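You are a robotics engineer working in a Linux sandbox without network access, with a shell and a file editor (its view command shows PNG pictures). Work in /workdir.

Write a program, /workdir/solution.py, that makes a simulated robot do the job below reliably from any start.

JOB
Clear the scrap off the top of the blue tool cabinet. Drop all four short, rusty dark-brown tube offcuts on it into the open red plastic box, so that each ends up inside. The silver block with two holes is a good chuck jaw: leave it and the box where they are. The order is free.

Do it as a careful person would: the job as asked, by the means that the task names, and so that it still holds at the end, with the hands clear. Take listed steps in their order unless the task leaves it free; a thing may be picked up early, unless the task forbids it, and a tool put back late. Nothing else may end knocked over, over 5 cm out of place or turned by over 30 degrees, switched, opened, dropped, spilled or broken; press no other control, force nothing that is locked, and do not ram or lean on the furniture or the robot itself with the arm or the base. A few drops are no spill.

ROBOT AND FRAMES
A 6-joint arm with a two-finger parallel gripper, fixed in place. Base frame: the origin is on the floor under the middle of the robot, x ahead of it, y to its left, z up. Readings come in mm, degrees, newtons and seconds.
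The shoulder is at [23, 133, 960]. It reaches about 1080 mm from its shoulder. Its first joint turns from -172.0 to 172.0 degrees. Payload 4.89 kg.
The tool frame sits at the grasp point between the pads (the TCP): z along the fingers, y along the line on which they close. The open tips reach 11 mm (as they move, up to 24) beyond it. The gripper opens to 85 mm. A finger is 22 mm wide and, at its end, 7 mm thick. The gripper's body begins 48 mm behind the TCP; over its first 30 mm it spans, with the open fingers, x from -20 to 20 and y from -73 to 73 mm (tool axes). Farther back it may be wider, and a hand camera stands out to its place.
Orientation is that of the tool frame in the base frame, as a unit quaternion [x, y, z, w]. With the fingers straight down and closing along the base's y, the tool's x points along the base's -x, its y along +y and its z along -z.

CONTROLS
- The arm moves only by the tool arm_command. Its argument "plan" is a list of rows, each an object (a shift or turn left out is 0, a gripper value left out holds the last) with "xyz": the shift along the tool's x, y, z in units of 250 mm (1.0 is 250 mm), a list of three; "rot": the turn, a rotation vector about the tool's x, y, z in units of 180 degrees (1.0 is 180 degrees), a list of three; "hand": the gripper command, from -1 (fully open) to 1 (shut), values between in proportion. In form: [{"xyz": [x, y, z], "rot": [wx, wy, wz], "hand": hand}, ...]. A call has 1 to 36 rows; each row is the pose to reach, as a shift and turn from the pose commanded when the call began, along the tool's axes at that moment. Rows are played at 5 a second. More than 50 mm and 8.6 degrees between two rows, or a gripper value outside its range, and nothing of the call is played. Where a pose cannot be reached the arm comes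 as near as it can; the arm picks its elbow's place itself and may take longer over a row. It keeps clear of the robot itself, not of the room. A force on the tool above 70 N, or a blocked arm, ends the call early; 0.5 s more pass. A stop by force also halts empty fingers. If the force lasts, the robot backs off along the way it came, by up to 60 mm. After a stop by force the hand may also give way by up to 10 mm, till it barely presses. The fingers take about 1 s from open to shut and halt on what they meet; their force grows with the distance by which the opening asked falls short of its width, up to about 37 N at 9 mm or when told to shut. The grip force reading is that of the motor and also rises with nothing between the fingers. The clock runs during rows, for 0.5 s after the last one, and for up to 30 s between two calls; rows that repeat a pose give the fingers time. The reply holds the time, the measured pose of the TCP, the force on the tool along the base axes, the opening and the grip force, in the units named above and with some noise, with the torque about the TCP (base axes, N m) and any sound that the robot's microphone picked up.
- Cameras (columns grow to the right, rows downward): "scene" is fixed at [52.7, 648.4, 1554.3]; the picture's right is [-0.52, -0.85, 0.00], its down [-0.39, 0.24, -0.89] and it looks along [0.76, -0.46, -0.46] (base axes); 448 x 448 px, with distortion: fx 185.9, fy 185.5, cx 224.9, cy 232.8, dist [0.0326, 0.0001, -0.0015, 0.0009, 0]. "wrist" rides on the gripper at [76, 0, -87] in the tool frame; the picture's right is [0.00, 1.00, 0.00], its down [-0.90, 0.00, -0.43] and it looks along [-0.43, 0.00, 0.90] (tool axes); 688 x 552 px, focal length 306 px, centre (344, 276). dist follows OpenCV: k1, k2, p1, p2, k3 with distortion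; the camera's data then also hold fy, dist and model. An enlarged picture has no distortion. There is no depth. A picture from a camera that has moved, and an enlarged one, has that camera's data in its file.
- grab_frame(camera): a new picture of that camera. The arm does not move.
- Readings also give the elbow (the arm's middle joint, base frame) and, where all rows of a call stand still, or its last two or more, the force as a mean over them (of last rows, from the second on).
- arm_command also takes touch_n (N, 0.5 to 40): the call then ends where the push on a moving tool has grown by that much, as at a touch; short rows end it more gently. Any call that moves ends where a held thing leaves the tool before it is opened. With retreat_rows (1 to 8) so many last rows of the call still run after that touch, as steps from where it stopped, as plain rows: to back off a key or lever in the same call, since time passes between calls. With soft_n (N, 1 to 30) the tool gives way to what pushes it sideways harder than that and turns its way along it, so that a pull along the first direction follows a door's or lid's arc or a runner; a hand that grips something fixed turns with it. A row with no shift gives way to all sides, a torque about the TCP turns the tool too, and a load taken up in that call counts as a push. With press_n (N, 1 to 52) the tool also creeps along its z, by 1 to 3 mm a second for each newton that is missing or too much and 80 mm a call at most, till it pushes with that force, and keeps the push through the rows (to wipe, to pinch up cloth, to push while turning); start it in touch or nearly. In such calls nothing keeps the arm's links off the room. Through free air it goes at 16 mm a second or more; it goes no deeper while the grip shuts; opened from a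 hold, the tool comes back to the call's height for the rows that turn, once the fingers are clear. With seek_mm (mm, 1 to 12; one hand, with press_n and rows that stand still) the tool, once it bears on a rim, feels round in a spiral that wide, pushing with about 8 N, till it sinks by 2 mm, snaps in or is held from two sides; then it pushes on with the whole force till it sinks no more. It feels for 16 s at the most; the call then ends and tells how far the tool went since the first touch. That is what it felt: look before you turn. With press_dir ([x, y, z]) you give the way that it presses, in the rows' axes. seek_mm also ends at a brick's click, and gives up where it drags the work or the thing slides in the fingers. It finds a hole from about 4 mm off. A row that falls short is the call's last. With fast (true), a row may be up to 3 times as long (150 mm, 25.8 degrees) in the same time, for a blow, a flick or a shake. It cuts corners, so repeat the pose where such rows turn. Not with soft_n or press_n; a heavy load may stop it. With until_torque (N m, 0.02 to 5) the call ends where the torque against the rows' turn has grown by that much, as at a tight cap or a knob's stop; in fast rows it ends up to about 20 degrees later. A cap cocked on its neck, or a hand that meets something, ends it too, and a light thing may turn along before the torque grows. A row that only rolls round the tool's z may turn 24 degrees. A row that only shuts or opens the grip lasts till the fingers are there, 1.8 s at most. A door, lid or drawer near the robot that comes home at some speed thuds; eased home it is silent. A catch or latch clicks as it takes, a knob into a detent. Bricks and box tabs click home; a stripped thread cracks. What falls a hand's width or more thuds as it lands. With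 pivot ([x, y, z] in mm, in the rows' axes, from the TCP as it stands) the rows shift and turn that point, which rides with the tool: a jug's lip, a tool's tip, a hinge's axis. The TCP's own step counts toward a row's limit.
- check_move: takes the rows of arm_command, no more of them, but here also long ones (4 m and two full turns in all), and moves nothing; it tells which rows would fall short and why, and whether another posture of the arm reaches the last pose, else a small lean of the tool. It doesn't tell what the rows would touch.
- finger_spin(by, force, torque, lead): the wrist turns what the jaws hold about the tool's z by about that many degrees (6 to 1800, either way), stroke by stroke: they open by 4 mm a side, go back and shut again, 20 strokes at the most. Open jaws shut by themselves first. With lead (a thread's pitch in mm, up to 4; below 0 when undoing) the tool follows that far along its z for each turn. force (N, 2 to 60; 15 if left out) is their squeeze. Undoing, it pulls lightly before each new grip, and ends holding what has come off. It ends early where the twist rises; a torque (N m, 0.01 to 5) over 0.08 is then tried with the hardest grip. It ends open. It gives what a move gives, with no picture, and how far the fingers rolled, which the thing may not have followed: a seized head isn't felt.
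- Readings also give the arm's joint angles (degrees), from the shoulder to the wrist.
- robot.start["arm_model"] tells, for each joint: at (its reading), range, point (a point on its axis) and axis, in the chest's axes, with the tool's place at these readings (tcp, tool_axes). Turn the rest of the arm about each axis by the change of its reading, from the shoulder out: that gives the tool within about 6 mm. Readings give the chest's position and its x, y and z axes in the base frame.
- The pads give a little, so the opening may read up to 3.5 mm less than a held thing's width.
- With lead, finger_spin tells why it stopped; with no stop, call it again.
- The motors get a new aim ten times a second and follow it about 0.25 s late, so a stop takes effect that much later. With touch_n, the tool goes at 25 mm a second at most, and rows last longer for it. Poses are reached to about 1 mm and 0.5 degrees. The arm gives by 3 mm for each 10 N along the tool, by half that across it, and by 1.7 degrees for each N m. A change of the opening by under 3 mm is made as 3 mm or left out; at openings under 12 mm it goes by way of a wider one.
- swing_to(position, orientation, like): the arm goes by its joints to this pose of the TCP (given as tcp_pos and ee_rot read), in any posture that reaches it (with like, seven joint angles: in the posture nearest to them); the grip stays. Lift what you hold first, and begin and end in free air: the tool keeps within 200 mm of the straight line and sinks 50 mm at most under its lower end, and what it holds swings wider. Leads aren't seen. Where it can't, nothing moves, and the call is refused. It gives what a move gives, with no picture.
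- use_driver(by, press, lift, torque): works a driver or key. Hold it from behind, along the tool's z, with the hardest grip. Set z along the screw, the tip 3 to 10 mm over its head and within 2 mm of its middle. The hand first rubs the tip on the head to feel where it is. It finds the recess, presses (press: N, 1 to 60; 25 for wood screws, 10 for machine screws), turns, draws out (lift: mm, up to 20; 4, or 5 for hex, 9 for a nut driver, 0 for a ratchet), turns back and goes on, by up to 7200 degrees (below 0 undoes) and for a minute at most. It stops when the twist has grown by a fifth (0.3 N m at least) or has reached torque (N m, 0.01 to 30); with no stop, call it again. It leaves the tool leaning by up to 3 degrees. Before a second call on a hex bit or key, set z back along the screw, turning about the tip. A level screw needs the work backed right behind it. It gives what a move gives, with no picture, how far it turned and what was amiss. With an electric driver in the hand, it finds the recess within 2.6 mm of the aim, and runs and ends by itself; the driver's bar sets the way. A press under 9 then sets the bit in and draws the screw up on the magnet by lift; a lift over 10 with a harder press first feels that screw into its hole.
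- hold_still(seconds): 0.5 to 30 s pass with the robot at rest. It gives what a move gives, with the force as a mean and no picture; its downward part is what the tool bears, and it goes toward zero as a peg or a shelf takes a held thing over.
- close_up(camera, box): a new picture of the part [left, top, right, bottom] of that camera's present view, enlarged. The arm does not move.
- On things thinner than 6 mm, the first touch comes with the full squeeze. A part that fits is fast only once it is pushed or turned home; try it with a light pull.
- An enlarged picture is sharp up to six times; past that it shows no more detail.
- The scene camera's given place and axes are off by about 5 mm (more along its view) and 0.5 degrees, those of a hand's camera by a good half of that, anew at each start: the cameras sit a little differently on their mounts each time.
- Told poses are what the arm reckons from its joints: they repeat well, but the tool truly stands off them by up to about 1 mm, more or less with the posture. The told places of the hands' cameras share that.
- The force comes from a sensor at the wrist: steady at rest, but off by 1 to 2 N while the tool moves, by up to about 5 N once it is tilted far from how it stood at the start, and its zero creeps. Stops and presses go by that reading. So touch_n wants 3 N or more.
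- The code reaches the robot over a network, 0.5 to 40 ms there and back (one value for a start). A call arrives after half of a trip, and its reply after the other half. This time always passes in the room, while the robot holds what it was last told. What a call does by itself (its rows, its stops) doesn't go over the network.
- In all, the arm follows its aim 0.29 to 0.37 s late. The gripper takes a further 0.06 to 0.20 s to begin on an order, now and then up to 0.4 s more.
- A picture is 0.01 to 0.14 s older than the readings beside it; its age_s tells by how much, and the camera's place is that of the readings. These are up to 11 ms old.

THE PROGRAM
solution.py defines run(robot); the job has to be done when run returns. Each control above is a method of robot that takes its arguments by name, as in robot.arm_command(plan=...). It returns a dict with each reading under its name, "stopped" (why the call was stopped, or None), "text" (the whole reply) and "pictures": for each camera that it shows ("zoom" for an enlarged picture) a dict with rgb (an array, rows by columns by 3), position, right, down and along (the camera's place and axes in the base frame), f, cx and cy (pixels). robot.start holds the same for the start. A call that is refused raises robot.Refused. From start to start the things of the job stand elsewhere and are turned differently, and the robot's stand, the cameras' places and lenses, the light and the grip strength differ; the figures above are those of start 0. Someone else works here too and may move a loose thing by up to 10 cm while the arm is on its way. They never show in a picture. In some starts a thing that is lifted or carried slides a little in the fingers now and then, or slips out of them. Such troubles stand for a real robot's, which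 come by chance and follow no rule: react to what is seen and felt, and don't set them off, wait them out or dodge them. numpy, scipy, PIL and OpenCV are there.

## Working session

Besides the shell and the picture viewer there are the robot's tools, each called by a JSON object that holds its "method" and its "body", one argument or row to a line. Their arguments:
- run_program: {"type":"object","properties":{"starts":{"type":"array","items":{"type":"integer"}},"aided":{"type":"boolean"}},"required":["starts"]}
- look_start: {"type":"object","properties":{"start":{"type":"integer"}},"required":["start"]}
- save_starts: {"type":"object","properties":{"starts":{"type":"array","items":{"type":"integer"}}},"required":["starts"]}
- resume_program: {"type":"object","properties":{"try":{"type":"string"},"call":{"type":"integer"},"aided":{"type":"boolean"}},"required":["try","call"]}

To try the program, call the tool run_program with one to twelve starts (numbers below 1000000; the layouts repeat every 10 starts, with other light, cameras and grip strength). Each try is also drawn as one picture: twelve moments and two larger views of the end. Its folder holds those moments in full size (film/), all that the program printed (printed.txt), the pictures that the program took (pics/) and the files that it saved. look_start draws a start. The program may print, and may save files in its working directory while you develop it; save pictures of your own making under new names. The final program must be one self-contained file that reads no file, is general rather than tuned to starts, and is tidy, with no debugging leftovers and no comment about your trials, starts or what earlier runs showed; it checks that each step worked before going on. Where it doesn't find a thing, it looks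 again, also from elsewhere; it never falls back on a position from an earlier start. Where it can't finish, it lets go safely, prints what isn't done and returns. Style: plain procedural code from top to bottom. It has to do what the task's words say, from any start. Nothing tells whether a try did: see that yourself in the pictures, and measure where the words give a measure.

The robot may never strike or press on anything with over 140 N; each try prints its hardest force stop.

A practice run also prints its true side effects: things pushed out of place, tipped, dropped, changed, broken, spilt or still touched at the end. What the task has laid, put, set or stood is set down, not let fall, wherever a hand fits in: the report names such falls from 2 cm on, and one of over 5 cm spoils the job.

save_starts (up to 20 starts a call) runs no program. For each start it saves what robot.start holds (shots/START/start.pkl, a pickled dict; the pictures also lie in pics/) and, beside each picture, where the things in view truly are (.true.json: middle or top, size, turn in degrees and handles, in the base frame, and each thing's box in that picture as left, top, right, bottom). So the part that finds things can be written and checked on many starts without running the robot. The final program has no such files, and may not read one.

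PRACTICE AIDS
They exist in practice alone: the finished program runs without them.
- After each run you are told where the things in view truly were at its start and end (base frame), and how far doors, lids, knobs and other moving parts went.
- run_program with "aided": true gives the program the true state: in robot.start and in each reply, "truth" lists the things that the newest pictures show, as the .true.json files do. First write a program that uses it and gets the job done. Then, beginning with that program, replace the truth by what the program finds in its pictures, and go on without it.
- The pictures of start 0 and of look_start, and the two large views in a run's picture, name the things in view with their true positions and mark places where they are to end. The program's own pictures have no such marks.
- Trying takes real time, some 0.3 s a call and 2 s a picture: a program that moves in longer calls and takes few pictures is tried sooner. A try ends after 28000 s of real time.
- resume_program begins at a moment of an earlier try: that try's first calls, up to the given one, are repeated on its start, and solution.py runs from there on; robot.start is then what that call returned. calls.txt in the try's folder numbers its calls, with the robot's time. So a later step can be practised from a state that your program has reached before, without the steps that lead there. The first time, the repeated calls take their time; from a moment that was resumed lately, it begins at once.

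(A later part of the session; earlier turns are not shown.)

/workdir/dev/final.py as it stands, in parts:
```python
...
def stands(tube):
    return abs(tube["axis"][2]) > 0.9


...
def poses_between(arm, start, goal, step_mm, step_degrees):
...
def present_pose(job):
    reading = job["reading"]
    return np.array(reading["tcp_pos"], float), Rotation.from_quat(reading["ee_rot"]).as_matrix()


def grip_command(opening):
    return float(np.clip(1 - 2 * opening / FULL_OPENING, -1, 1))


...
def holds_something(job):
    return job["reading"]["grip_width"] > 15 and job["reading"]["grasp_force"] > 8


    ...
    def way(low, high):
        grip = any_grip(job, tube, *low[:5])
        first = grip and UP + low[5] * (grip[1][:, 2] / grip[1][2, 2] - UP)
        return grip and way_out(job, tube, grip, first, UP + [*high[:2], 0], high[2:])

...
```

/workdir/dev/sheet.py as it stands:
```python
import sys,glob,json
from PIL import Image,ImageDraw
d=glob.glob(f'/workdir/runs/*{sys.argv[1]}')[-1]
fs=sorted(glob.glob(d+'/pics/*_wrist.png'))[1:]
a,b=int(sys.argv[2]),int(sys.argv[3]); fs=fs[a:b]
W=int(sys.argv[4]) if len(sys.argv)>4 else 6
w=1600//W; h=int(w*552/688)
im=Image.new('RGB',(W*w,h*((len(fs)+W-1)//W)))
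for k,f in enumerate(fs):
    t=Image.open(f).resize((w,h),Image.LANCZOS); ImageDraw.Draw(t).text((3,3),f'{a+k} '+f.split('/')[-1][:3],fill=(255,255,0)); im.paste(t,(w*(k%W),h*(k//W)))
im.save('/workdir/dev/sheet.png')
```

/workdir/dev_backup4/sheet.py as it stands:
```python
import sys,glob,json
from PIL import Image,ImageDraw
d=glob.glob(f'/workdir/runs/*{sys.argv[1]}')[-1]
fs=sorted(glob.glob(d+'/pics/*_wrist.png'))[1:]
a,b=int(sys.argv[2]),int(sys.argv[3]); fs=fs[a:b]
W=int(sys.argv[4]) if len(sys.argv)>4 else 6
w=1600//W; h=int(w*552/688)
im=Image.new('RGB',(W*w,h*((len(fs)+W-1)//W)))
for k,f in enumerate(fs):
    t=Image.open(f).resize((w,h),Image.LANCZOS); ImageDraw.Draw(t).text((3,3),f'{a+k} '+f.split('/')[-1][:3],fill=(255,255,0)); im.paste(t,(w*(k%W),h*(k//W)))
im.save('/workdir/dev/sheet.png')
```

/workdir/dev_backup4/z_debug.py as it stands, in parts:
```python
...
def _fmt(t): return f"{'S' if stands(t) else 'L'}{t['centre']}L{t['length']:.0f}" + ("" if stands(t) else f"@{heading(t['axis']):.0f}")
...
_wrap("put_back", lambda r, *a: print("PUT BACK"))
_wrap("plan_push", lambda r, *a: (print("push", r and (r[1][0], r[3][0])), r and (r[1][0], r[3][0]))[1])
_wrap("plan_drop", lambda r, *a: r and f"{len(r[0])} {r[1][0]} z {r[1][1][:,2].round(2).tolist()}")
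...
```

{"method": "resume_program", "body": {
  "try": "035_start7099",
  "call": 65
}}

```text
start 7099: the program ran to its end; ended at 340 s after 36 calls; force stops 0; side effects: none; picture: runs/036_start7099/film.png
truly, at the start (base frame, mm): rusty offcut middle [885.0, -228.0, 985.0], turned -98.0 degrees; scrap box middle [650.0, -256.0, 1045.0], turned -177.0 degrees; rusty offcut middle [707.0, 6.0, 989.0], turned -58.0 degrees; rusty offcut middle [664.0, 129.0, 1005.0], turned -20.0 degrees; rusty offcut middle [549.0, 141.0, 997.0], turned 94.0 degrees
truly, at the end (base frame, mm): rusty offcut middle [716.0, -161.0, 979.0], turned -84.0 degrees; scrap box middle [650.0, -256.0, 1045.0], turned -177.0 degrees; rusty offcut middle [639.0, -319.0, 993.0], turned -51.0 degrees; rusty offcut middle [659.0, -214.0, 1009.0], turned -20.0 degrees; rusty offcut middle [631.0, -163.0, 1001.0], turned 95.0 degrees; soft chuck jaw middle [700.0, 74.0, 980.0], turned 0.0 degrees
truly, parts that move: top tool cabinet drawer slides from 0 (shut) to 375 (open) mm: 0 at the start, 0 to 0 on the way, 0 at the end; second tool cabinet drawer slides from 0 (shut) to 375 (open) mm: 0 at the start, 0 to 0 on the way, 0 at the end; third tool cabinet drawer slides from 0 (shut) to 375 (open) mm: 0 at the start, 0 to 0 on the way, 0 at the end; fourth tool cabinet drawer slides from 0 (shut) to 375 (open) mm: 0 at the start, 0 to 0 on the way, 0 at the end
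search None
push (array([ 858.6,  -44.6, 1032.7]), array([ 869.2, -226.3,  990.7]))
Done: all 4 offcuts are in the box.
```

```bash
cd /workdir; cut -c1-220 runs/036_start7099/log.txt | sed -n 8,48p; cat dev/x_drop2.py; python3 dev/sheet.py 036_start7099 0 15 5
```

```text
  #8 grab_frame
first_survey (2.0s) mount [ 0.9  1.3 -3.  -0.4 -0.4 -0.1] cab [ 710.2 -151.4   89.9  328.3  217.2  964. ]
take_stock (1.2s) top L[ 863.3 -186.4  979. ]L50@-3 | in S[ 639.2 -318.   995.2]L62 S[ 629.5 -163.1 1005.3]L83 S[ 659.9 -214.2 1010.9]L94 | cab [ 710.2 -151.4  328.3  217.2] box [ 649.9 -255.     3.3  149.1  199.7 1133.2
search_pick (15.3s) None
choose_pick (15.8s) None
plan_push (18.7s) (array([ 858.6,  -44.6, 1032.7]), array([ 869.2, -226.3,  990.7]))
  #9 t=239.6 rows=9  tcp=[770.5, -13.7, 1219.8] w=0.0 g=26.6 f=[0.3, -0.1, 0.0]  
  #10 t=248.8 rows=7 touch tcp=[858.6, -45.3, 1032.7] w=0.0 g=26.6 f=[-0.2, 0.4, 0.4]  
  #11 t=266.2 rows=14 touch tcp=[857.7, -36.6, 990.6] w=0.0 g=26.3 f=[0.2, -0.4, -0.6]  
  #12 t=268.9 rows=4 touch tcp=[859.0, -44.8, 1032.7] w=0.0 g=26.8 f=[0.3, 0.6, -0.9]  
  #13 t=278.3 rows=7 touch tcp=[770.7, -13.7, 1220.1] w=0.0 g=26.8 f=[0.1, 0.1, -0.3]  
  #14 t=284.0 rows=23  tcp=[723.6, 9.3, 1308.1] w=85.2 g=0.1 f=[0.2, 0.0, -1.0]  
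  #15 grab_frame
  #16 t=289.1 rows=20  tcp=[769.0, -192.8, 1309.3] w=85.2 g=0.0 f=[0.5, 0.1, -0.2]  
  #17 grab_frame
take_stock (1.0s) top L[848.9 -13.5 979. ]L54@5 | in S[ 661.  -212.5 1013.6]L99 S[ 632.3 -163.1 1004.3]L81 S[ 640.2 -315.7  997.4]L67 | cab [ 710.2 -151.4  328.3  217.2] box [ 649.9 -255.     3.3  149.1  199.7 1133.2] ja
choose_pick (0.2s) L[848.9 -13.5 979. ]L54@5 score 12.0 open 54 z [0.0, 0.0, -1.0] yaw 5 [848.9 -13.5 990.3] [ 848.9  -13.5 1221.5]
  #18 t=293.8 rows=14  tcp=[848.2, -13.6, 1221.5] w=54.0 g=0.0 f=[0.4, -0.6, -0.3]  
  #19 grab_frame
recheck (0.4s) True L[849.  -11.1 979. ]L54@4
  #20 t=302.8 rows=6 touch tcp=[849.6, -11.1, 1028.3] w=54.0 g=0.0 f=[0.1, 0.0, -0.2]  
  #21 grab_frame
recheck (0.5s) True L[847.8 -11.1 979. ]L54@3
  #22 t=306.2 rows=4 touch tcp=[847.2, -11.1, 980.5] w=54.4 g=0.5 f=[0.2, 0.0, 2.1]  
  #23 t=307.2 rows=2  tcp=[846.7, -11.1, 983.8] w=54.4 g=0.0 f=[0.0, 0.2, -0.7]  
  #24 t=309.3 rows=3  tcp=[846.7, -11.0, 984.0] w=29.6 g=35.6 f=[-0.1, 0.2, -0.4]  
  #25 t=312.5 rows=11  tcp=[849.7, -12.7, 1221.8] w=29.6 g=35.9 f=[0.2, 0.1, -1.1]  
plan_drop (0.3s) 1 [ 711.6 -159.2  988.9] z [0.0, 0.0, -1.0]
  #26 t=314.8 rows=7  tcp=[711.8, -159.5, 1215.4] w=29.6 g=35.3 f=[0.2, 0.3, -1.0]  
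  #27 grab_frame
  #28 t=324.9 rows=7 touch tcp=[712.1, -159.5, 988.3] w=29.6 g=35.3 f=[0.4, 0.0, 0.3] stopped in row 6: the force on the tool changed by as much as was asked; the commanded pose now lies on the row's line, as far along a
  #29 t=326.5 rows=3  tcp=[711.1, -159.5, 988.1] w=49.6 g=0.0 f=[0.4, 0.0, 0.1]  
  #30 t=329.0 rows=9  tcp=[712.4, -158.9, 1216.0] w=49.6 g=0.0 f=[0.2, 0.2, -0.8]  
  #31 t=331.5 rows=7  tcp=[723.7, 9.4, 1307.3] w=85.2 g=0.0 f=[0.0, 0.3, -0.2]  
  #32 grab_frame
  #33 t=336.6 rows=20  tcp=[770.2, -192.8, 1310.2] w=85.2 g=0.1 f=[0.3, 0.3, -0.2]  
  #34 grab_frame
take_stock (0.9s) top  | in S[ 660.9 -212.8 1013.4]L99 S[ 632.6 -163.3 1004.6]L81 S[ 639.4 -317.3  996.2]L64 L[ 716.6 -162.5  983. ]L49@12 | cab [ 710.2 -151.4  328.3  217.2] box [ 649.9 -255.     3.3  149.1  199.7 1133.
  #35 t=339.9 rows=7  tcp=[769.5, 19.8, 1310.0] w=85.2 g=0.1 f=[0.6, -0.6, -0.1]  
  #36 grab_frame
take_stock (1.2s) top  | in S[ 660.9 -212.8 1013.4]L99 S[ 632.6 -163.3 1004.6]L81 S[ 639.4 -317.3  996.2]L64 L[ 716.1 -161.2  983. ]L49@-175 | cab [ 710.2 -151.4  328.3  217.2] box [ 649.9 -255.     3.3  149.1  199.7 113


# practice only: let go of each standing offcut once, at a random point between the first rise and the rim, at normal speed
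_withdraw, _pick = withdraw, pick
_state = {"n": 0}
def pick(job, plan):
    _state["drop"] = stands(plan["tube"]) and _state["n"] < 6
    return _pick(job, plan)
def withdraw(job, way):
    if not (holds_something(job) and _state["drop"]):
        return _withdraw(job, way)
    _state["n"] += 1
    rng = np.random.default_rng(int(abs(job["mount"][0]) * 1e6) % 100000 + job["lifted"])
    box, (top, axes) = job["box"], way[-1]
    end = from_block_frame(box, in_block_frame(box, top).clip(60 - box["half"], box["half"] - 60), top[2])
    poses, marks = [present_pose(job)], []
    for waypoint in list(way[1:]) + ([(end, axes)] if len(way) == 4 or np.allclose(axes, way[0][1]) else []):
        poses += poses_between(job["arm"], poses[-1], waypoint, 25, 7.5); marks.append(len(poses))
    poses = poses[1:37]
    ok = [k for k in range(marks[0] - 1, len(poses)) if footprint_distance(box, poses[k][0]) > 0]
    k = int(rng.choice(ok)); position, axes = present_pose(job)
    wobble = Rotation.from_rotvec(rng.normal(size=3) * 1.5, degrees=True).as_matrix()
    rows = [{"xyz": (axes.T @ (p - position) / 250).tolist(), "rot": (Rotation.from_matrix(axes.T @ a @ (wobble if j >= k - 2 else np.eye(3))).as_rotvec() / np.pi).tolist()} for j, (p, a) in enumerate(poses)]
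    rows[k - 1]["hand"] = grip_command(44)
    _p("DROP", len(_log), poses[k][0].round().tolist(), "rows", len(ok))
    job["reading"] = job["robot"].arm_command(plan=rows)
    return False
```

View /workdir/dev/sheet.png

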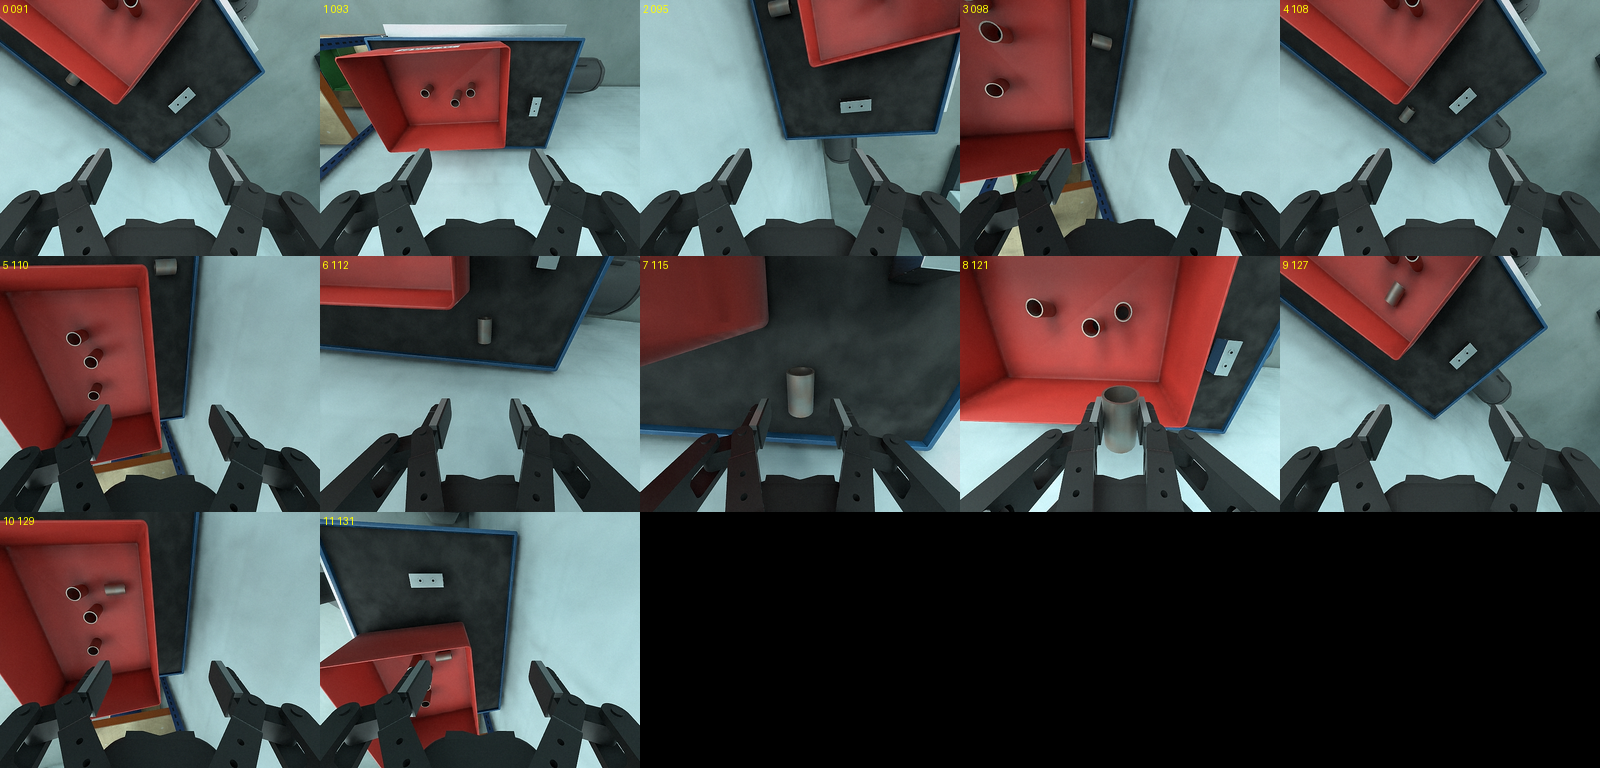

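```bash
cd /workdir/dev; cat > x_slot.py <<'E'


# practice only: handle the offcut behind the box alone, and let it fall there until it lies
_withdraw, _pick, _choose, _move_one = withdraw, pick, choose_pick, move_one
_state = {"n": 0}
def choose_pick(job):
    target = max(job["on_top"], key=lambda t: t["centre"][0] - t["centre"][1] + 500 * (not stands(t)))
    rest = [t for t in job["on_top"] if t is not target]
    return _choose(dict(job, on_top=[target], in_box=job["in_box"] + rest))
def move_one(job):
    if job["in_box"]:
        print("slot offcut in box after", _state["n"], "drops and", job["pushes"], "pushes"); job["on_top"] = []
        globals()["OFFCUTS"] = 1; globals()["survey"] = lambda *a: None
        return True
    print("at", *[_fmt(t) for t in job["on_top"] if not stands(t)])
    return _move_one(job)
def pick(job, plan):
    _state["drop"] = stands(plan["tube"]) and _state["n"] < 4 and plan["tube"]["centre"][1] < -80
    return _pick(job, plan)
def withdraw(job, way):
    if not (holds_something(job) and _state["drop"]):
        return _withdraw(job, way)
    _state["n"] += 1
    rng = np.random.default_rng(int(abs(job["mount"][0]) * 1e6) % 100000 + job["lifted"])
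    poses = [present_pose(job)]
    for waypoint in way[1:]:
        poses += poses_between(job["arm"], poses[-1], waypoint, 25, 7.5)
    poses = poses[1:37]
    k = int(rng.integers(4, 7)); position, axes = present_pose(job)
    wobble = Rotation.from_rotvec(rng.normal(size=3) * 0.7, degrees=True).as_matrix()
    rows = [{"xyz": (axes.T @ (p - position) / 250).tolist(), "rot": (Rotation.from_matrix(axes.T @ a @ (wobble if j >= k - 2 else np.eye(3))).as_rotvec() / np.pi).tolist()} for j, (p, a) in enumerate(poses)]
    rows[k - 1]["hand"] = grip_command(44)
    job["reading"] = job["robot"].arm_command(plan=rows)
    return False
E
sed -i 's/(r\[1\]\[0\], r\[3\]\[0\])/(r[3][0], r[5][0])/g' z_debug.py
cat final.py x_slot.py z_debug.py > ../solution.py; python3 -m py_compile ../solution.py; rm -rf ../__pycache__
```

```text
(no output)
```

{"method": "run_program", "body": {
  "starts": [9,19,29,39,59,69,79,89]
}}

```text
start 9: the program ran to its end; ended at 205 s after 54 calls; force stops 0; side effects: none; picture: runs/037_start9/film.png
truly, at the start (base frame, mm): rusty offcut middle [885.0, -228.0, 985.0], turned -98.0 degrees; scrap box middle [650.0, -256.0, 1045.0], turned -177.0 degrees; rusty offcut middle [707.0, 6.0, 989.0], turned -58.0 degrees; rusty offcut middle [664.0, 129.0, 1005.0], turned -20.0 degrees; rusty offcut middle [549.0, 141.0, 997.0], turned 94.0 degrees
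truly, at the end (base frame, mm): rusty offcut middle [649.0, -167.0, 979.0], turned -52.0 degrees; scrap box middle [650.0, -256.0, 1045.0], turned -177.0 degrees; rusty offcut middle [707.0, 6.0, 989.0], turned -58.0 degrees; rusty offcut middle [664.0, 129.0, 1005.0], turned -20.0 degrees; rusty offcut middle [549.0, 141.0, 997.0], turned 94.0 degrees; soft chuck jaw middle [700.0, 74.0, 980.0], turned 0.0 degrees
truly, parts that move: top tool cabinet drawer slides from 0 (shut) to 375 (open) mm: 0 at the start, 0 to 0 on the way, 0 at the end; second tool cabinet drawer slides from 0 (shut) to 375 (open) mm: 0 at the start, 0 to 0 on the way, 0 at the end; third tool cabinet drawer slides from 0 (shut) to 375 (open) mm: 0 at the start, 0 to 0 on the way, 0 at the end; fourth tool cabinet drawer slides from 0 (shut) to 375 (open) mm: 0 at the start, 0 to 0 on the way, 0 at the end
at
at L[ 834.2 -276.7  980. ]L51@46
search 4.1
#29 [865.3, -213.4, 1102.9] w=0.0  the held thing left the too
at L[ 853.2 -275.2  980. ]L49@33
search 5.0
slot offcut in box after 1 drops and 0 pushes
Done: all 1 offcuts are in the box.

start 19: the program ran to its end; ended at 169 s after 49 calls; force stops 0; side effects: none; picture: runs/037_start19/film.png
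truly, at the start (base frame, mm): scrap box middle [650.0, -256.0, 1045.0], turned -177.0 degrees; rusty offcut middle [707.0, 6.0, 989.0], turned -58.0 degrees; rusty offcut middle [664.0, 129.0, 1005.0], turned -20.0 degrees; rusty offcut middle [549.0, 141.0, 997.0], turned 94.0 degrees
truly, at the end (base frame, mm): rusty offcut middle [689.0, -306.0, 979.0], turned -16.0 degrees; scrap box middle [656.0, -261.0, 1045.0], turned -177.0 degrees; rusty offcut middle [707.0, 6.0, 989.0], turned -58.0 degrees; rusty offcut middle [664.0, 129.0, 1005.0], turned -20.0 degrees; rusty offcut middle [549.0, 141.0, 997.0], turned 94.0 degrees; soft chuck jaw middle [700.0, 74.0, 980.0], turned 0.0 degrees
truly, parts that move: top tool cabinet drawer slides from 0 (shut) to 375 (open) mm: 0 at the start, 0 to 0 on the way, 0 at the end; second tool cabinet drawer slides from 0 (shut) to 375 (open) mm: 0 at the start, 0 to 0 on the way, 0 at the end; third tool cabinet drawer slides from 0 (shut) to 375 (open) mm: 0 at the start, 0 to 0 on the way, 0 at the end; fourth tool cabinet drawer slides from 0 (shut) to 375 (open) mm: 0 at the start, 0 to 0 on the way, 0 at the end
at
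at
search 6.4
at L[ 893.6 -300.1  975. ]L51@134
slot offcut in box after 2 drops and 0 pushes
Done: all 1 offcuts are in the box.

start 29: the program ran to its end; ended at 778 s after 170 calls; force stops 0; side effects: none; picture: runs/037_start29/film.png
truly, at the start (base frame, mm): rusty offcut middle [885.0, -228.0, 985.0], turned -98.0 degrees; scrap box middle [650.0, -256.0, 1045.0], turned -177.0 degrees; rusty offcut middle [707.0, 6.0, 989.0], turned -58.0 degrees; rusty offcut middle [664.0, 129.0, 1005.0], turned -20.0 degrees; rusty offcut middle [549.0, 141.0, 997.0], turned 94.0 degrees
truly, at the end (base frame, mm): scrap box middle [650.0, -256.0, 1045.0], turned -177.0 degrees; rusty offcut middle [746.0, 6.0, 975.0], turned 1.0 degrees; rusty offcut middle [664.0, 129.0, 1005.0], turned -20.0 degrees; rusty offcut middle [549.0, 141.0, 997.0], turned 94.0 degrees
truly, parts that move: top tool cabinet drawer slides from 0 (shut) to 375 (open) mm: 0 at the start, 0 to 0 on the way, 0 at the end; second tool cabinet drawer slides from 0 (shut) to 375 (open) mm: 0 at the start, 0 to 0 on the way, 0 at the end; third tool cabinet drawer slides from 0 (shut) to 375 (open) mm: 0 at the start, 0 to 0 on the way, 0 at the end; fourth tool cabinet drawer slides from 0 (shut) to 375 (open) mm: 0 at the start, 0 to 0 on the way, 0 at the end
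at
#10 recheck False True
at
search 5.2
at
search 5.3
at
search 5.7
at L[ 808.5 -120.   977. ]L50@97
search None
push None
at
#79 [707.9, -13.3, 1099.4] w=0.0  the held thing left the too
at L[ 808.7 -120.   977. ]L49@96 L[708.8  20.  977. ]L42@86
search None
push (array([667.2,  17.4, 988.7]), array([717.1,  20.5, 988.7]))
at L[713.4  34.8 977. ]L62@75 L[ 808.1 -120.5  977. ]L49@94
search None
push (array([665.6,  31.3, 990. ]), array([715.5,  34.4, 990. ]))
at L[713.2  34.8 977. ]L61@76 L[ 808.3 -121.1  977. ]L50@94
search None
push (array([665.9,  31.3, 990. ]), array([715.8,  34.4, 990. ]))
at L[713.4  33.5 977. ]L62@78 L[ 809.1 -120.2  977. ]L48@99
search None
push (array([666.7,  30.1, 990. ]), array([716.6,  33.2, 990. ]))
at L[711.3   5.6 977. ]L58@91 L[ 809.1 -120.   977. ]L49@100
search None
push (array([669.5,   4.4, 990. ]), array([719.4,   7.5, 990. ]))
at L[745.3   6.1 977. ]L58@91 L[ 807.9 -120.2  977. ]L49@96
search None
at L[745.3   6.5 977. ]L58@92 L[ 808.5 -120.3  977. ]L51@94
search None
at L[745.4   6.3 977. ]L58@92 L[ 809.2 -119.3  977. ]L49@100
search None
Not done: 0 of 4 offcuts seen in the box, 4 on the cabinet.

start 39: the program ran to its end; ended at 318 s after 82 calls; force stops 0; side effects: scrap box was pushed out of place; picture: runs/037_start39/film.png
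truly, at the start (base frame, mm): rusty offcut middle [885.0, -228.0, 985.0], turned -98.0 degrees; scrap box middle [650.0, -256.0, 1045.0], turned -177.0 degrees; rusty offcut middle [707.0, 6.0, 989.0], turned -58.0 degrees; rusty offcut middle [664.0, 129.0, 1005.0], turned -20.0 degrees; rusty offcut middle [549.0, 141.0, 997.0], turned 94.0 degrees
truly, at the end (base frame, mm): rusty offcut middle [826.0, -91.0, 975.0], turned -24.0 degrees; scrap box middle [706.0, -222.0, 1074.0], turned -160.0 degrees; rusty offcut middle [707.0, 6.0, 989.0], turned -58.0 degrees; rusty offcut middle [716.0, -194.0, 1010.0], turned 15.0 degrees; rusty offcut middle [549.0, 141.0, 997.0], turned 94.0 degrees; soft chuck jaw middle [700.0, 74.0, 980.0], turned 0.0 degrees
truly, parts that move: top tool cabinet drawer slides from 0 (shut) to 375 (open) mm: 0 at the start, 0 to 0 on the way, 0 at the end; second tool cabinet drawer slides from 0 (shut) to 375 (open) mm: 0 at the start, 0 to 0 on the way, 0 at the end; third tool cabinet drawer slides from 0 (shut) to 375 (open) mm: 0 at the start, 0 to 0 on the way, 0 at the end
at
at L[ 862.2 -231.5  975. ]L51@7
search None
push (array([ 871.4, -269.9,  988.9]), array([859.9, -80.3, 988.9]))
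at L[827.3 -88.1 975. ]L42@66
search None
push None
at
slot offcut in box after 1 drops and 1 pushes
Done: all 1 offcuts are in the box.

start 59: the program ran to its end; ended at 162 s after 39 calls; force stops 0; side effects: none; picture: runs/037_start59/film.png
truly, at the start (base frame, mm): rusty offcut middle [885.0, -228.0, 985.0], turned -98.0 degrees; scrap box middle [650.0, -256.0, 1045.0], turned -177.0 degrees; rusty offcut middle [707.0, 6.0, 989.0], turned -58.0 degrees; rusty offcut middle [664.0, 129.0, 1005.0], turned -20.0 degrees; rusty offcut middle [549.0, 141.0, 997.0], turned 94.0 degrees
truly, at the end (base frame, mm): rusty offcut middle [835.0, -300.0, 975.0], turned -146.0 degrees; scrap box middle [650.0, -256.0, 1045.0], turned -177.0 degrees; rusty offcut middle [707.0, 6.0, 989.0], turned -58.0 degrees; rusty offcut middle [664.0, 129.0, 1005.0], turned -20.0 degrees; rusty offcut middle [549.0, 141.0, 997.0], turned 94.0 degrees
truly, parts that move: top tool cabinet drawer slides from 0 (shut) to 375 (open) mm: 0 at the start, 0 to 0 on the way, 0 at the end; second tool cabinet drawer slides from 0 (shut) to 375 (open) mm: 0 at the start, 0 to 0 on the way, 0 at the end; third tool cabinet drawer slides from 0 (shut) to 375 (open) mm: 0 at the start, 0 to 0 on the way, 0 at the end
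at
at L[ 833.8 -302.1  970. ]L53@121
search None
push None
at L[ 833.9 -302.3  970. ]L53@120
search None
push None
at L[ 833.6 -302.2  970. ]L53@120
search None
push None
Not done: 0 of 4 offcuts seen in the box, 4 on the cabinet.

start 69: the program ran to its end; ended at 176 s after 45 calls; force stops 0; side effects: none; picture: runs/037_start69/film.png
truly, at the start (base frame, mm): rusty offcut middle [885.0, -228.0, 985.0], turned -98.0 degrees; scrap box middle [650.0, -256.0, 1045.0], turned -177.0 degrees; rusty offcut middle [707.0, 6.0, 989.0], turned -58.0 degrees; rusty offcut middle [664.0, 129.0, 1005.0], turned -20.0 degrees; rusty offcut middle [549.0, 141.0, 997.0], turned 94.0 degrees
truly, at the end (base frame, mm): rusty offcut middle [680.0, -201.0, 979.0], turned 150.0 degrees; scrap box middle [650.0, -256.0, 1045.0], turned -177.0 degrees; rusty offcut middle [707.0, 6.0, 989.0], turned -58.0 degrees; rusty offcut middle [664.0, 129.0, 1005.0], turned -20.0 degrees; rusty offcut middle [549.0, 141.0, 997.0], turned 94.0 degrees; soft chuck jaw middle [700.0, 74.0, 980.0], turned 0.0 degrees
truly, parts that move: top tool cabinet drawer slides from 0 (shut) to 375 (open) mm: 0 at the start, 0 to 0 on the way, 0 at the end; second tool cabinet drawer slides from 0 (shut) to 375 (open) mm: 0 at the start, 0 to 0 on the way, 0 at the end; third tool cabinet drawer slides from 0 (shut) to 375 (open) mm: 0 at the start, 0 to 0 on the way, 0 at the end; fourth tool cabinet drawer slides from 0 (shut) to 375 (open) mm: 0 at the start, 0 to 0 on the way, 0 at the end
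at
at L[ 888.7 -187.3  976. ]L51@11
search None
push (array([ 888.7, -229. ,  989.6]), array([877. , -39.4, 989.6]))
at L[837.5 -47.4 976. ]L53@61
slot offcut in box after 1 drops and 1 pushes
Done: all 1 offcuts are in the box.

start 79: the program ran to its end; ended at 160 s after 47 calls; force stops 0; side effects: none; picture: runs/037_start79/film.png
truly, at the start (base frame, mm): rusty offcut middle [885.0, -228.0, 985.0], turned -98.0 degrees; scrap box middle [650.0, -256.0, 1045.0], turned -177.0 degrees; rusty offcut middle [707.0, 6.0, 989.0], turned -58.0 degrees; rusty offcut middle [664.0, 129.0, 1005.0], turned -20.0 degrees; rusty offcut middle [549.0, 141.0, 997.0], turned 94.0 degrees
truly, at the end (base frame, mm): rusty offcut middle [684.0, -160.0, 979.0], turned -2.0 degrees; scrap box middle [650.0, -256.0, 1045.0], turned -177.0 degrees; rusty offcut middle [707.0, 6.0, 989.0], turned -58.0 degrees; rusty offcut middle [664.0, 129.0, 1005.0], turned -20.0 degrees; rusty offcut middle [549.0, 141.0, 997.0], turned 94.0 degrees; soft chuck jaw middle [700.0, 74.0, 980.0], turned 0.0 degrees
truly, parts that move: top tool cabinet drawer slides from 0 (shut) to 375 (open) mm: 0 at the start, 0 to 0 on the way, 0 at the end; second tool cabinet drawer slides from 0 (shut) to 375 (open) mm: 0 at the start, 0 to 0 on the way, 0 at the end; third tool cabinet drawer slides from 0 (shut) to 375 (open) mm: 0 at the start, 0 to 0 on the way, 0 at the end; fourth tool cabinet drawer slides from 0 (shut) to 375 (open) mm: 0 at the start, 0 to 0 on the way, 0 at the end
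at
#10 recheck False True
at
search 2.5
push None
at L[869.7  19.6 977. ]L52@89
slot offcut in box after 1 drops and 0 pushes
Done: all 1 offcuts are in the box.

start 89: the program ran to its end; ended at 230 s after 49 calls; force stops 0; side effects: none; picture: runs/037_start89/film.png
truly, at the start (base frame, mm): rusty offcut middle [885.0, -228.0, 985.0], turned -98.0 degrees; scrap box middle [650.0, -256.0, 1045.0], turned -177.0 degrees; rusty offcut middle [707.0, 6.0, 989.0], turned -58.0 degrees; rusty offcut middle [664.0, 129.0, 1005.0], turned -20.0 degrees; rusty offcut middle [549.0, 141.0, 997.0], turned 94.0 degrees
truly, at the end (base frame, mm): rusty offcut middle [671.0, -157.0, 979.0], turned 76.0 degrees; scrap box middle [650.0, -256.0, 1045.0], turned -177.0 degrees; rusty offcut middle [707.0, 6.0, 989.0], turned -58.0 degrees; rusty offcut middle [664.0, 129.0, 1005.0], turned -20.0 degrees; rusty offcut middle [549.0, 141.0, 997.0], turned 94.0 degrees; soft chuck jaw middle [700.0, 74.0, 980.0], turned 0.0 degrees
truly, parts that move: top tool cabinet drawer slides from 0 (shut) to 375 (open) mm: 0 at the start, 0 to 0 on the way, 0 at the end; second tool cabinet drawer slides from 0 (shut) to 375 (open) mm: 0 at the start, 0 to 0 on the way, 0 at the end; third tool cabinet drawer slides from 0 (shut) to 375 (open) mm: 0 at the start, 0 to 0 on the way, 0 at the end; fourth tool cabinet drawer slides from 0 (shut) to 375 (open) mm: 0 at the start, 0 to 0 on the way, 0 at the end
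at
at L[ 851.6 -296.3  976. ]L53@86
search None
push (array([ 858.6, -346.1,  990.7]), array([857.6, -86.1, 990.7]))
at L[815.5 -77.4 976. ]L50@133
search 3.7
push None
slot offcut in box after 1 drops and 1 pushes
Done: all 1 offcuts are in the box.
```

```bash
cd /workdir; cp dev/final_v035.py solution.py; cut -c1-250 runs/037_start39/log.txt | sed -n 14,125p | grep -v grab_frame
```

```text
recheck (0.3s) True S[ 883.7 -227.3  985.7]L51
  #11 t=31.5 rows=4 touch tcp=[883.3, -227.1, 991.0] w=46.2 g=0.0 f=[-1.6, 1.0, -1.1]  
  #12 t=33.3 rows=3  tcp=[883.3, -227.1, 991.2] w=29.6 g=39.1 f=[-1.1, 1.0, -0.6]  
  #13 t=36.7 rows=11  tcp=[883.1, -228.8, 1224.4] w=43.9 g=0.1 f=[-1.6, 0.2, -1.0]  
  #14 t=38.0 rows=3  tcp=[883.1, -228.8, 1224.4] w=46.9 g=0.2 f=[-1.8, 0.2, -1.1]  
  #15 t=39.0 rows=2  tcp=[884.0, -228.9, 1224.3] w=46.9 g=0.0 f=[-1.5, 0.2, -1.0]  
  #16 t=43.4 rows=16  tcp=[720.8, 9.2, 1303.4] w=84.7 g=0.0 f=[-0.3, 0.1, 1.1]  
  #18 t=48.7 rows=20  tcp=[768.9, -192.2, 1305.3] w=84.7 g=0.0 f=[-0.7, 1.1, -0.7]  
take_stock (1.1s) top S[708.    5.8 989.8]L60 S[ 664.5  127.4 1006.6]L93 S[550.7 138.5 999.2]L78 L[ 862.2 -231.   975. ]L53@6 | in  | cab [ 709.7 -151.2  218.3  329.6] box [ 649.9 -256.5    3.5  149.   199.5 1131.3] jaw [700.7  73.6]
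  #20 t=52.4 rows=7  tcp=[768.8, 21.1, 1305.9] w=84.7 g=0.0 f=[-1.5, 0.8, -0.4]  
take_stock (1.4s) top S[707.2   5.9 990.1]L60 S[ 664.1  128.2 1006.2]L92 S[550.  139.7 998.3]L77 L[ 862.2 -231.5  975. ]L51@7 | in  | cab [ 709.7 -151.2  218.3  329.6] box [ 649.9 -256.5    3.5  149.   199.5 1131.3] jaw [699.1  73.1]
search_pick (21.0s) None
choose_pick (21.5s) None
plan_push (11.6s) (array([ 871.4, -269.9,  988.9]), array([859.9, -80.3, 988.9]))
  #22 t=84.6 rows=8  tcp=[774.2, -52.3, 1220.2] w=0.0 g=32.4 f=[0.4, 1.6, 0.2]  
  #23 t=93.9 rows=7 touch tcp=[860.1, -88.2, 1031.1] w=0.0 g=32.2 f=[-0.2, 0.6, -0.3]  
  #24 t=111.3 rows=14 touch tcp=[860.9, -80.6, 988.9] w=0.0 g=32.7 f=[-0.2, 0.5, 0.0]  
  #25 t=114.1 rows=4 touch tcp=[860.2, -88.2, 1030.6] w=0.0 g=32.2 f=[-0.6, 0.9, 0.1]  
  #26 t=118.2 rows=7 touch tcp=[827.9, -75.3, 1101.0] w=0.0 g=32.7 f=[-0.3, 0.6, -0.1] stopped in row 3: the force on the tool changed by as much as was asked; the commanded pose now lies on the row's line, as far along as the tool got 
  #27 t=122.6 rows=13  tcp=[720.2, 115.0, 1301.8] w=85.3 g=0.1 f=[0.0, 0.4, 0.4]  
  #29 t=125.6 rows=9  tcp=[769.5, -192.4, 1307.2] w=85.3 g=0.0 f=[-1.5, 1.3, -0.4]  
take_stock (1.1s) top S[ 663.9  128.6 1005.6]L91 S[550.1 140.6 998.9]L78 | in  | cab [ 709.7 -151.2  218.3  329.6] box [ 719.7 -234.    17.8  149.   199.5 1131.3] jaw [700.   73.3]
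  #31 t=130.7 rows=14  tcp=[660.8, -258.5, 1304.3] w=85.3 g=0.0 f=[-0.2, 0.5, 0.1]  
take_stock (0.9s) top S[ 663.9  128.6 1005.6]L91 S[550.1 140.6 998.9]L78 | in  | cab [ 709.7 -151.2  218.3  329.6] box [ 705.6 -190.    17.7  149.   199.5 1131.3] jaw [700.   73.3]
  #33 t=135.5 rows=14  tcp=[686.8, -323.6, 1305.7] w=85.3 g=0.1 f=[-1.9, 1.3, -0.2]  
take_stock (1.7s) top S[ 663.9  128.6 1005.6]L91 S[550.1 140.6 998.9]L78 | in  | cab [ 709.7 -151.2  218.3  329.6] box [ 706.1 -232.5   21.   149.   199.5 1131.3] jaw [700.   73.3]
  #35 t=143.5 rows=26  tcp=[769.0, 21.4, 1305.6] w=85.3 g=0.1 f=[-1.4, 0.3, -1.8]  
take_stock (1.6s) top S[ 663.8  128.6 1006.3]L93 S[550.1 140.5 998.9]L78 L[827.2 -88.7 975. ]L43@66 | in  | cab [ 709.7 -151.2  218.3  329.6] box [ 708.7 -231.4   20.6  149.   199.5 1131.3] jaw [698.9  72.8]
  #37 t=151.4 rows=26  tcp=[585.1, -395.3, 1302.4] w=85.3 g=0.1 f=[-0.2, 0.9, -0.1]  
take_stock (3.1s) top S[ 663.8  128.6 1006.3]L93 S[550.1 140.5 998.9]L78 L[827.1 -88.7 975. ]L43@66 | in  | cab [ 709.7 -151.2  218.3  329.6] box [ 709.8 -231.    20.7  149.   199.5 1131.3] jaw [698.9  72.8]
  #39 t=158.4 rows=14  tcp=[669.7, 102.9, 1303.3] w=85.3 g=0.0 f=[-0.5, 0.4, 0.0]  
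take_stock (5.8s) top S[ 664.1  128.5 1006.5]L93 S[550.2 140.5 998.5]L77 L[827.3 -88.1 975. ]L42@66 | in  | cab [ 709.7 -151.2  218.3  329.6] box [ 710.5 -230.8   20.7  149.   199.5 1131.3] jaw [701.   74.1]
search_pick (12.9s) None
choose_pick (13.2s) None
plan_push (92.3s) None
  #41 t=194.3 rows=26  tcp=[768.7, 20.9, 1305.7] w=85.3 g=0.1 f=[-1.1, -0.1, -0.6]  
  #43 t=198.3 rows=14  tcp=[659.4, -257.7, 1305.3] w=85.3 g=0.0 f=[-0.2, 1.0, 0.2]  
take_stock (1.2s) top S[ 663.9  128.3 1006.5]L93 S[550.4 139.8 999.1]L78 L[826.9 -89.5 975. ]L44@67 | in  | cab [ 709.7 -151.2  218.3  329.6] box [ 706.1 -225.3   20.6  149.   199.5 1131.3] jaw [699.  73.]
  #45 t=203.2 rows=13  tcp=[666.8, 21.8, 1302.9] w=85.3 g=0.0 f=[-0.1, 0.5, -0.2]  
take_stock (1.0s) top S[ 663.5  128.6 1006. ]L92 S[548.9 140.4 997.9]L76 L[826.8 -89.5 975. ]L44@68 | in  | cab [ 709.7 -151.2  218.3  329.6] box [ 707.7 -229.9   20.4  149.   199.5 1131.3] jaw [699.4  74.1]
  #47 t=210.5 rows=26  tcp=[704.1, -395.7, 1311.9] w=85.3 g=0.0 f=[-2.4, 0.4, 0.0]  
take_stock (1.5s) top S[ 663.5  128.6 1006. ]L92 S[548.9 140.4 997.9]L76 L[828. -87. 975.]L39@67 | in  | cab [ 709.7 -151.2  218.3  329.6] box [ 708.5 -226.2   19.1  149.   199.5 1131.3] jaw [699.4  74.1]
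  #49 t=218.3 rows=26  tcp=[767.8, -120.0, 1306.1] w=85.3 g=0.1 f=[-0.9, 0.5, -0.6]  
take_stock (2.2s) top S[ 663.5  128.6 1006. ]L92 S[548.9 140.4 997.9]L76 | in  | cab [ 709.7 -151.2  218.3  329.6] box [ 713.1 -221.4   18.7  149.   199.5 1131.3] jaw [699.4  74.1]
  #51 t=226.7 rows=26  tcp=[585.4, -395.6, 1305.3] w=85.3 g=0.1 f=[0.2, 0.9, 0.1]  
take_stock (2.6s) top S[ 663.5  128.6 1006. ]L92 S[548.9 140.4 997.9]L76 L[826.6 -86.7 979. ]L42@67 | in  | cab [ 709.7 -151.2  218.3  329.6] box [ 720.1 -225.2   21.7  149.   199.5 1131.3] jaw [699.4  74.1]
  #53 t=232.8 rows=12  tcp=[671.0, 31.7, 1303.7] w=85.3 g=0.0 f=[-0.7, 0.4, -0.5]  
take_stock (3.7s) top S[ 664.   128.5 1006.6]L93 S[549.4 140.3 998.4]L77 | in  | cab [ 709.7 -151.2  218.3  329.6] box [ 725.8 -215.1   16.   149.   199.5 1131.3] jaw [700.5  74.2]
choose_pick (0.6s) S[ 664.   128.5 1006.6]L93 score 12.1 open 58 z [0.0, 0.0, -1.0] yaw 62 [ 664.   128.5 1023.1] [ 663.9   72.  1256.5]
  #55 t=238.8 rows=5  tcp=[663.6, 71.6, 1256.8] w=58.5 g=0.2 f=[-1.8, -0.5, 0.8]  
recheck (0.3s) True S[ 664.3  128.3 1006.6]L93
  #57 t=247.1 rows=6 touch tcp=[664.9, 127.7, 1086.8] w=58.5 g=0.1 f=[-0.5, 0.3, 0.3]  
recheck (0.4s) True S[ 664.6  127.8 1006.6]L93
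  #59 t=251.1 rows=4 touch tcp=[664.1, 127.6, 1023.3] w=58.5 g=0.0 f=[-0.5, 0.1, 0.4]  
  #60 t=253.0 rows=3  tcp=[664.1, 127.6, 1023.4] w=29.6 g=39.3 f=[-0.5, 0.3, 0.4]  
  #61 t=256.3 rows=13  tcp=[633.7, 38.2, 1256.1] w=29.6 g=40.4 f=[-0.6, 0.8, -1.7]  
plan_drop (0.1s) 1 [ 687.5 -130.5 1027.4] z [0.0, 0.0, -1.0]
  #62 t=258.4 rows=7  tcp=[687.6, -129.8, 1257.0] w=29.6 g=40.3 f=[-0.4, 1.0, -0.8]  
plan_drop (0.0s) 1 [ 698.5 -124.4 1027.4] z [0.0, 0.0, -1.0]
  #64 t=259.8 rows=2  tcp=[699.1, -124.3, 1256.8] w=29.6 g=40.2 f=[-0.5, 0.2, -1.3]  
  #66 t=268.3 rows=7 touch tcp=[699.0, -124.9, 1071.6] w=29.6 g=40.1 f=[-0.8, 0.3, 0.5] stopped in row 5: the force on the tool changed by as much as was asked; the commanded pose now lies on the row's line, as far along as the tool got 
  #67 t=269.9 rows=3  tcp=[699.0, -124.9, 1071.7] w=49.3 g=0.1 f=[-0.5, 0.6, 0.2]  
  #68 t=272.2 rows=8  tcp=[698.0, -124.1, 1256.9] w=49.3 g=0.1 f=[0.0, 0.6, 0.0]  
  #69 t=277.7 rows=22  tcp=[667.9, 21.5, 1304.5] w=85.3 g=0.1 f=[-0.5, 0.3, 0.2]  
  #71 t=284.0 rows=26  tcp=[685.3, -324.0, 1305.1] w=85.3 g=0.0 f=[-0.6, 0.3, 0.4]  
take_stock (1.0s) top S[549.1 140.4 998.2]L76 | in L[ 715.  -188.8 1012.9]L107@102 | cab [ 709.7 -151.2  218.3  329.6] box [ 711.4 -230.6   20.6  149.   199.5 1131.3] jaw [699.2  73.6]
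  #73 t=291.1 rows=25  tcp=[768.3, -49.8, 1305.6] w=85.3 g=0.1 f=[-1.8, 1.1, -0.3]  
take_stock (1.1s) top S[549.1 140.4 998.2]L76 | in L[ 715.6 -193.2 1012.4]L87@104 | cab [ 709.7 -151.2  218.3  329.6] box [ 713.6 -230.4   20.   149.   199.5 1131.3] jaw [699.1  73.4]
  #75 t=298.5 rows=26  tcp=[583.2, -394.4, 1303.4] w=85.3 g=0.1 f=[-0.7, 0.4, 0.7]  
take_stock (1.5s) top S[549.1 140.4 998.2]L76 | in L[ 716.4 -196.6 1014.1]L93@104 | cab [ 709.7 -151.2  218.3  329.6] box [ 713.4 -231.6   19.8  149.   199.5 1131.3] jaw [699.1  73.4]
  #77 t=303.7 rows=13  tcp=[576.8, -115.3, 1303.3] w=85.3 g=0.2 f=[-0.1, 0.0, 0.7]  
take_stock (3.5s) top S[548.7 140.4 997.7]L75 | in L[ 716.5 -196.4 1013.8]L93@104 | cab [ 709.7 -151.2  218.3  329.6] box [ 710.2 -231.4   20.7  149.   199.5 1131.3] jaw [700.1  74.5]
  #79 t=311.1 rows=14  tcp=[769.4, 91.7, 1306.4] w=85.3 g=0.2 f=[-1.6, 0.5, -0.1]  
take_stock (3.8s) top S[548.8 140.4 997.8]L76 L[821.3 -81.7 996.6]L56@67 | in L[ 718.1 -202.8 1011.5]L67@104 | cab [ 709.7 -151.2  218.3  329.6] box [ 700.9 -225.2   20.2  149.   199.5 1131.3] jaw [699.   73.2]
  #81 t=317.8 rows=9  tcp=[768.7, -191.8, 1306.2] w=85.3 g=0.1 f=[-1.1, 0.7, -0.3]  
take_stock (5.0s) top S[548.8 140.4 997.8]L76 | in L[ 715.4 -193.6 1012.5]L89@104 | cab [ 709.7 -151.2  218.3  329.6] box [ 717.5 -228.2   17.7  149.   199.5 1131.3] jaw [699.   73.2]
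```

```bash
cd /workdir; python3 dev/sheet.py 037_start39 0 30 6
```

```text
(no output)
```

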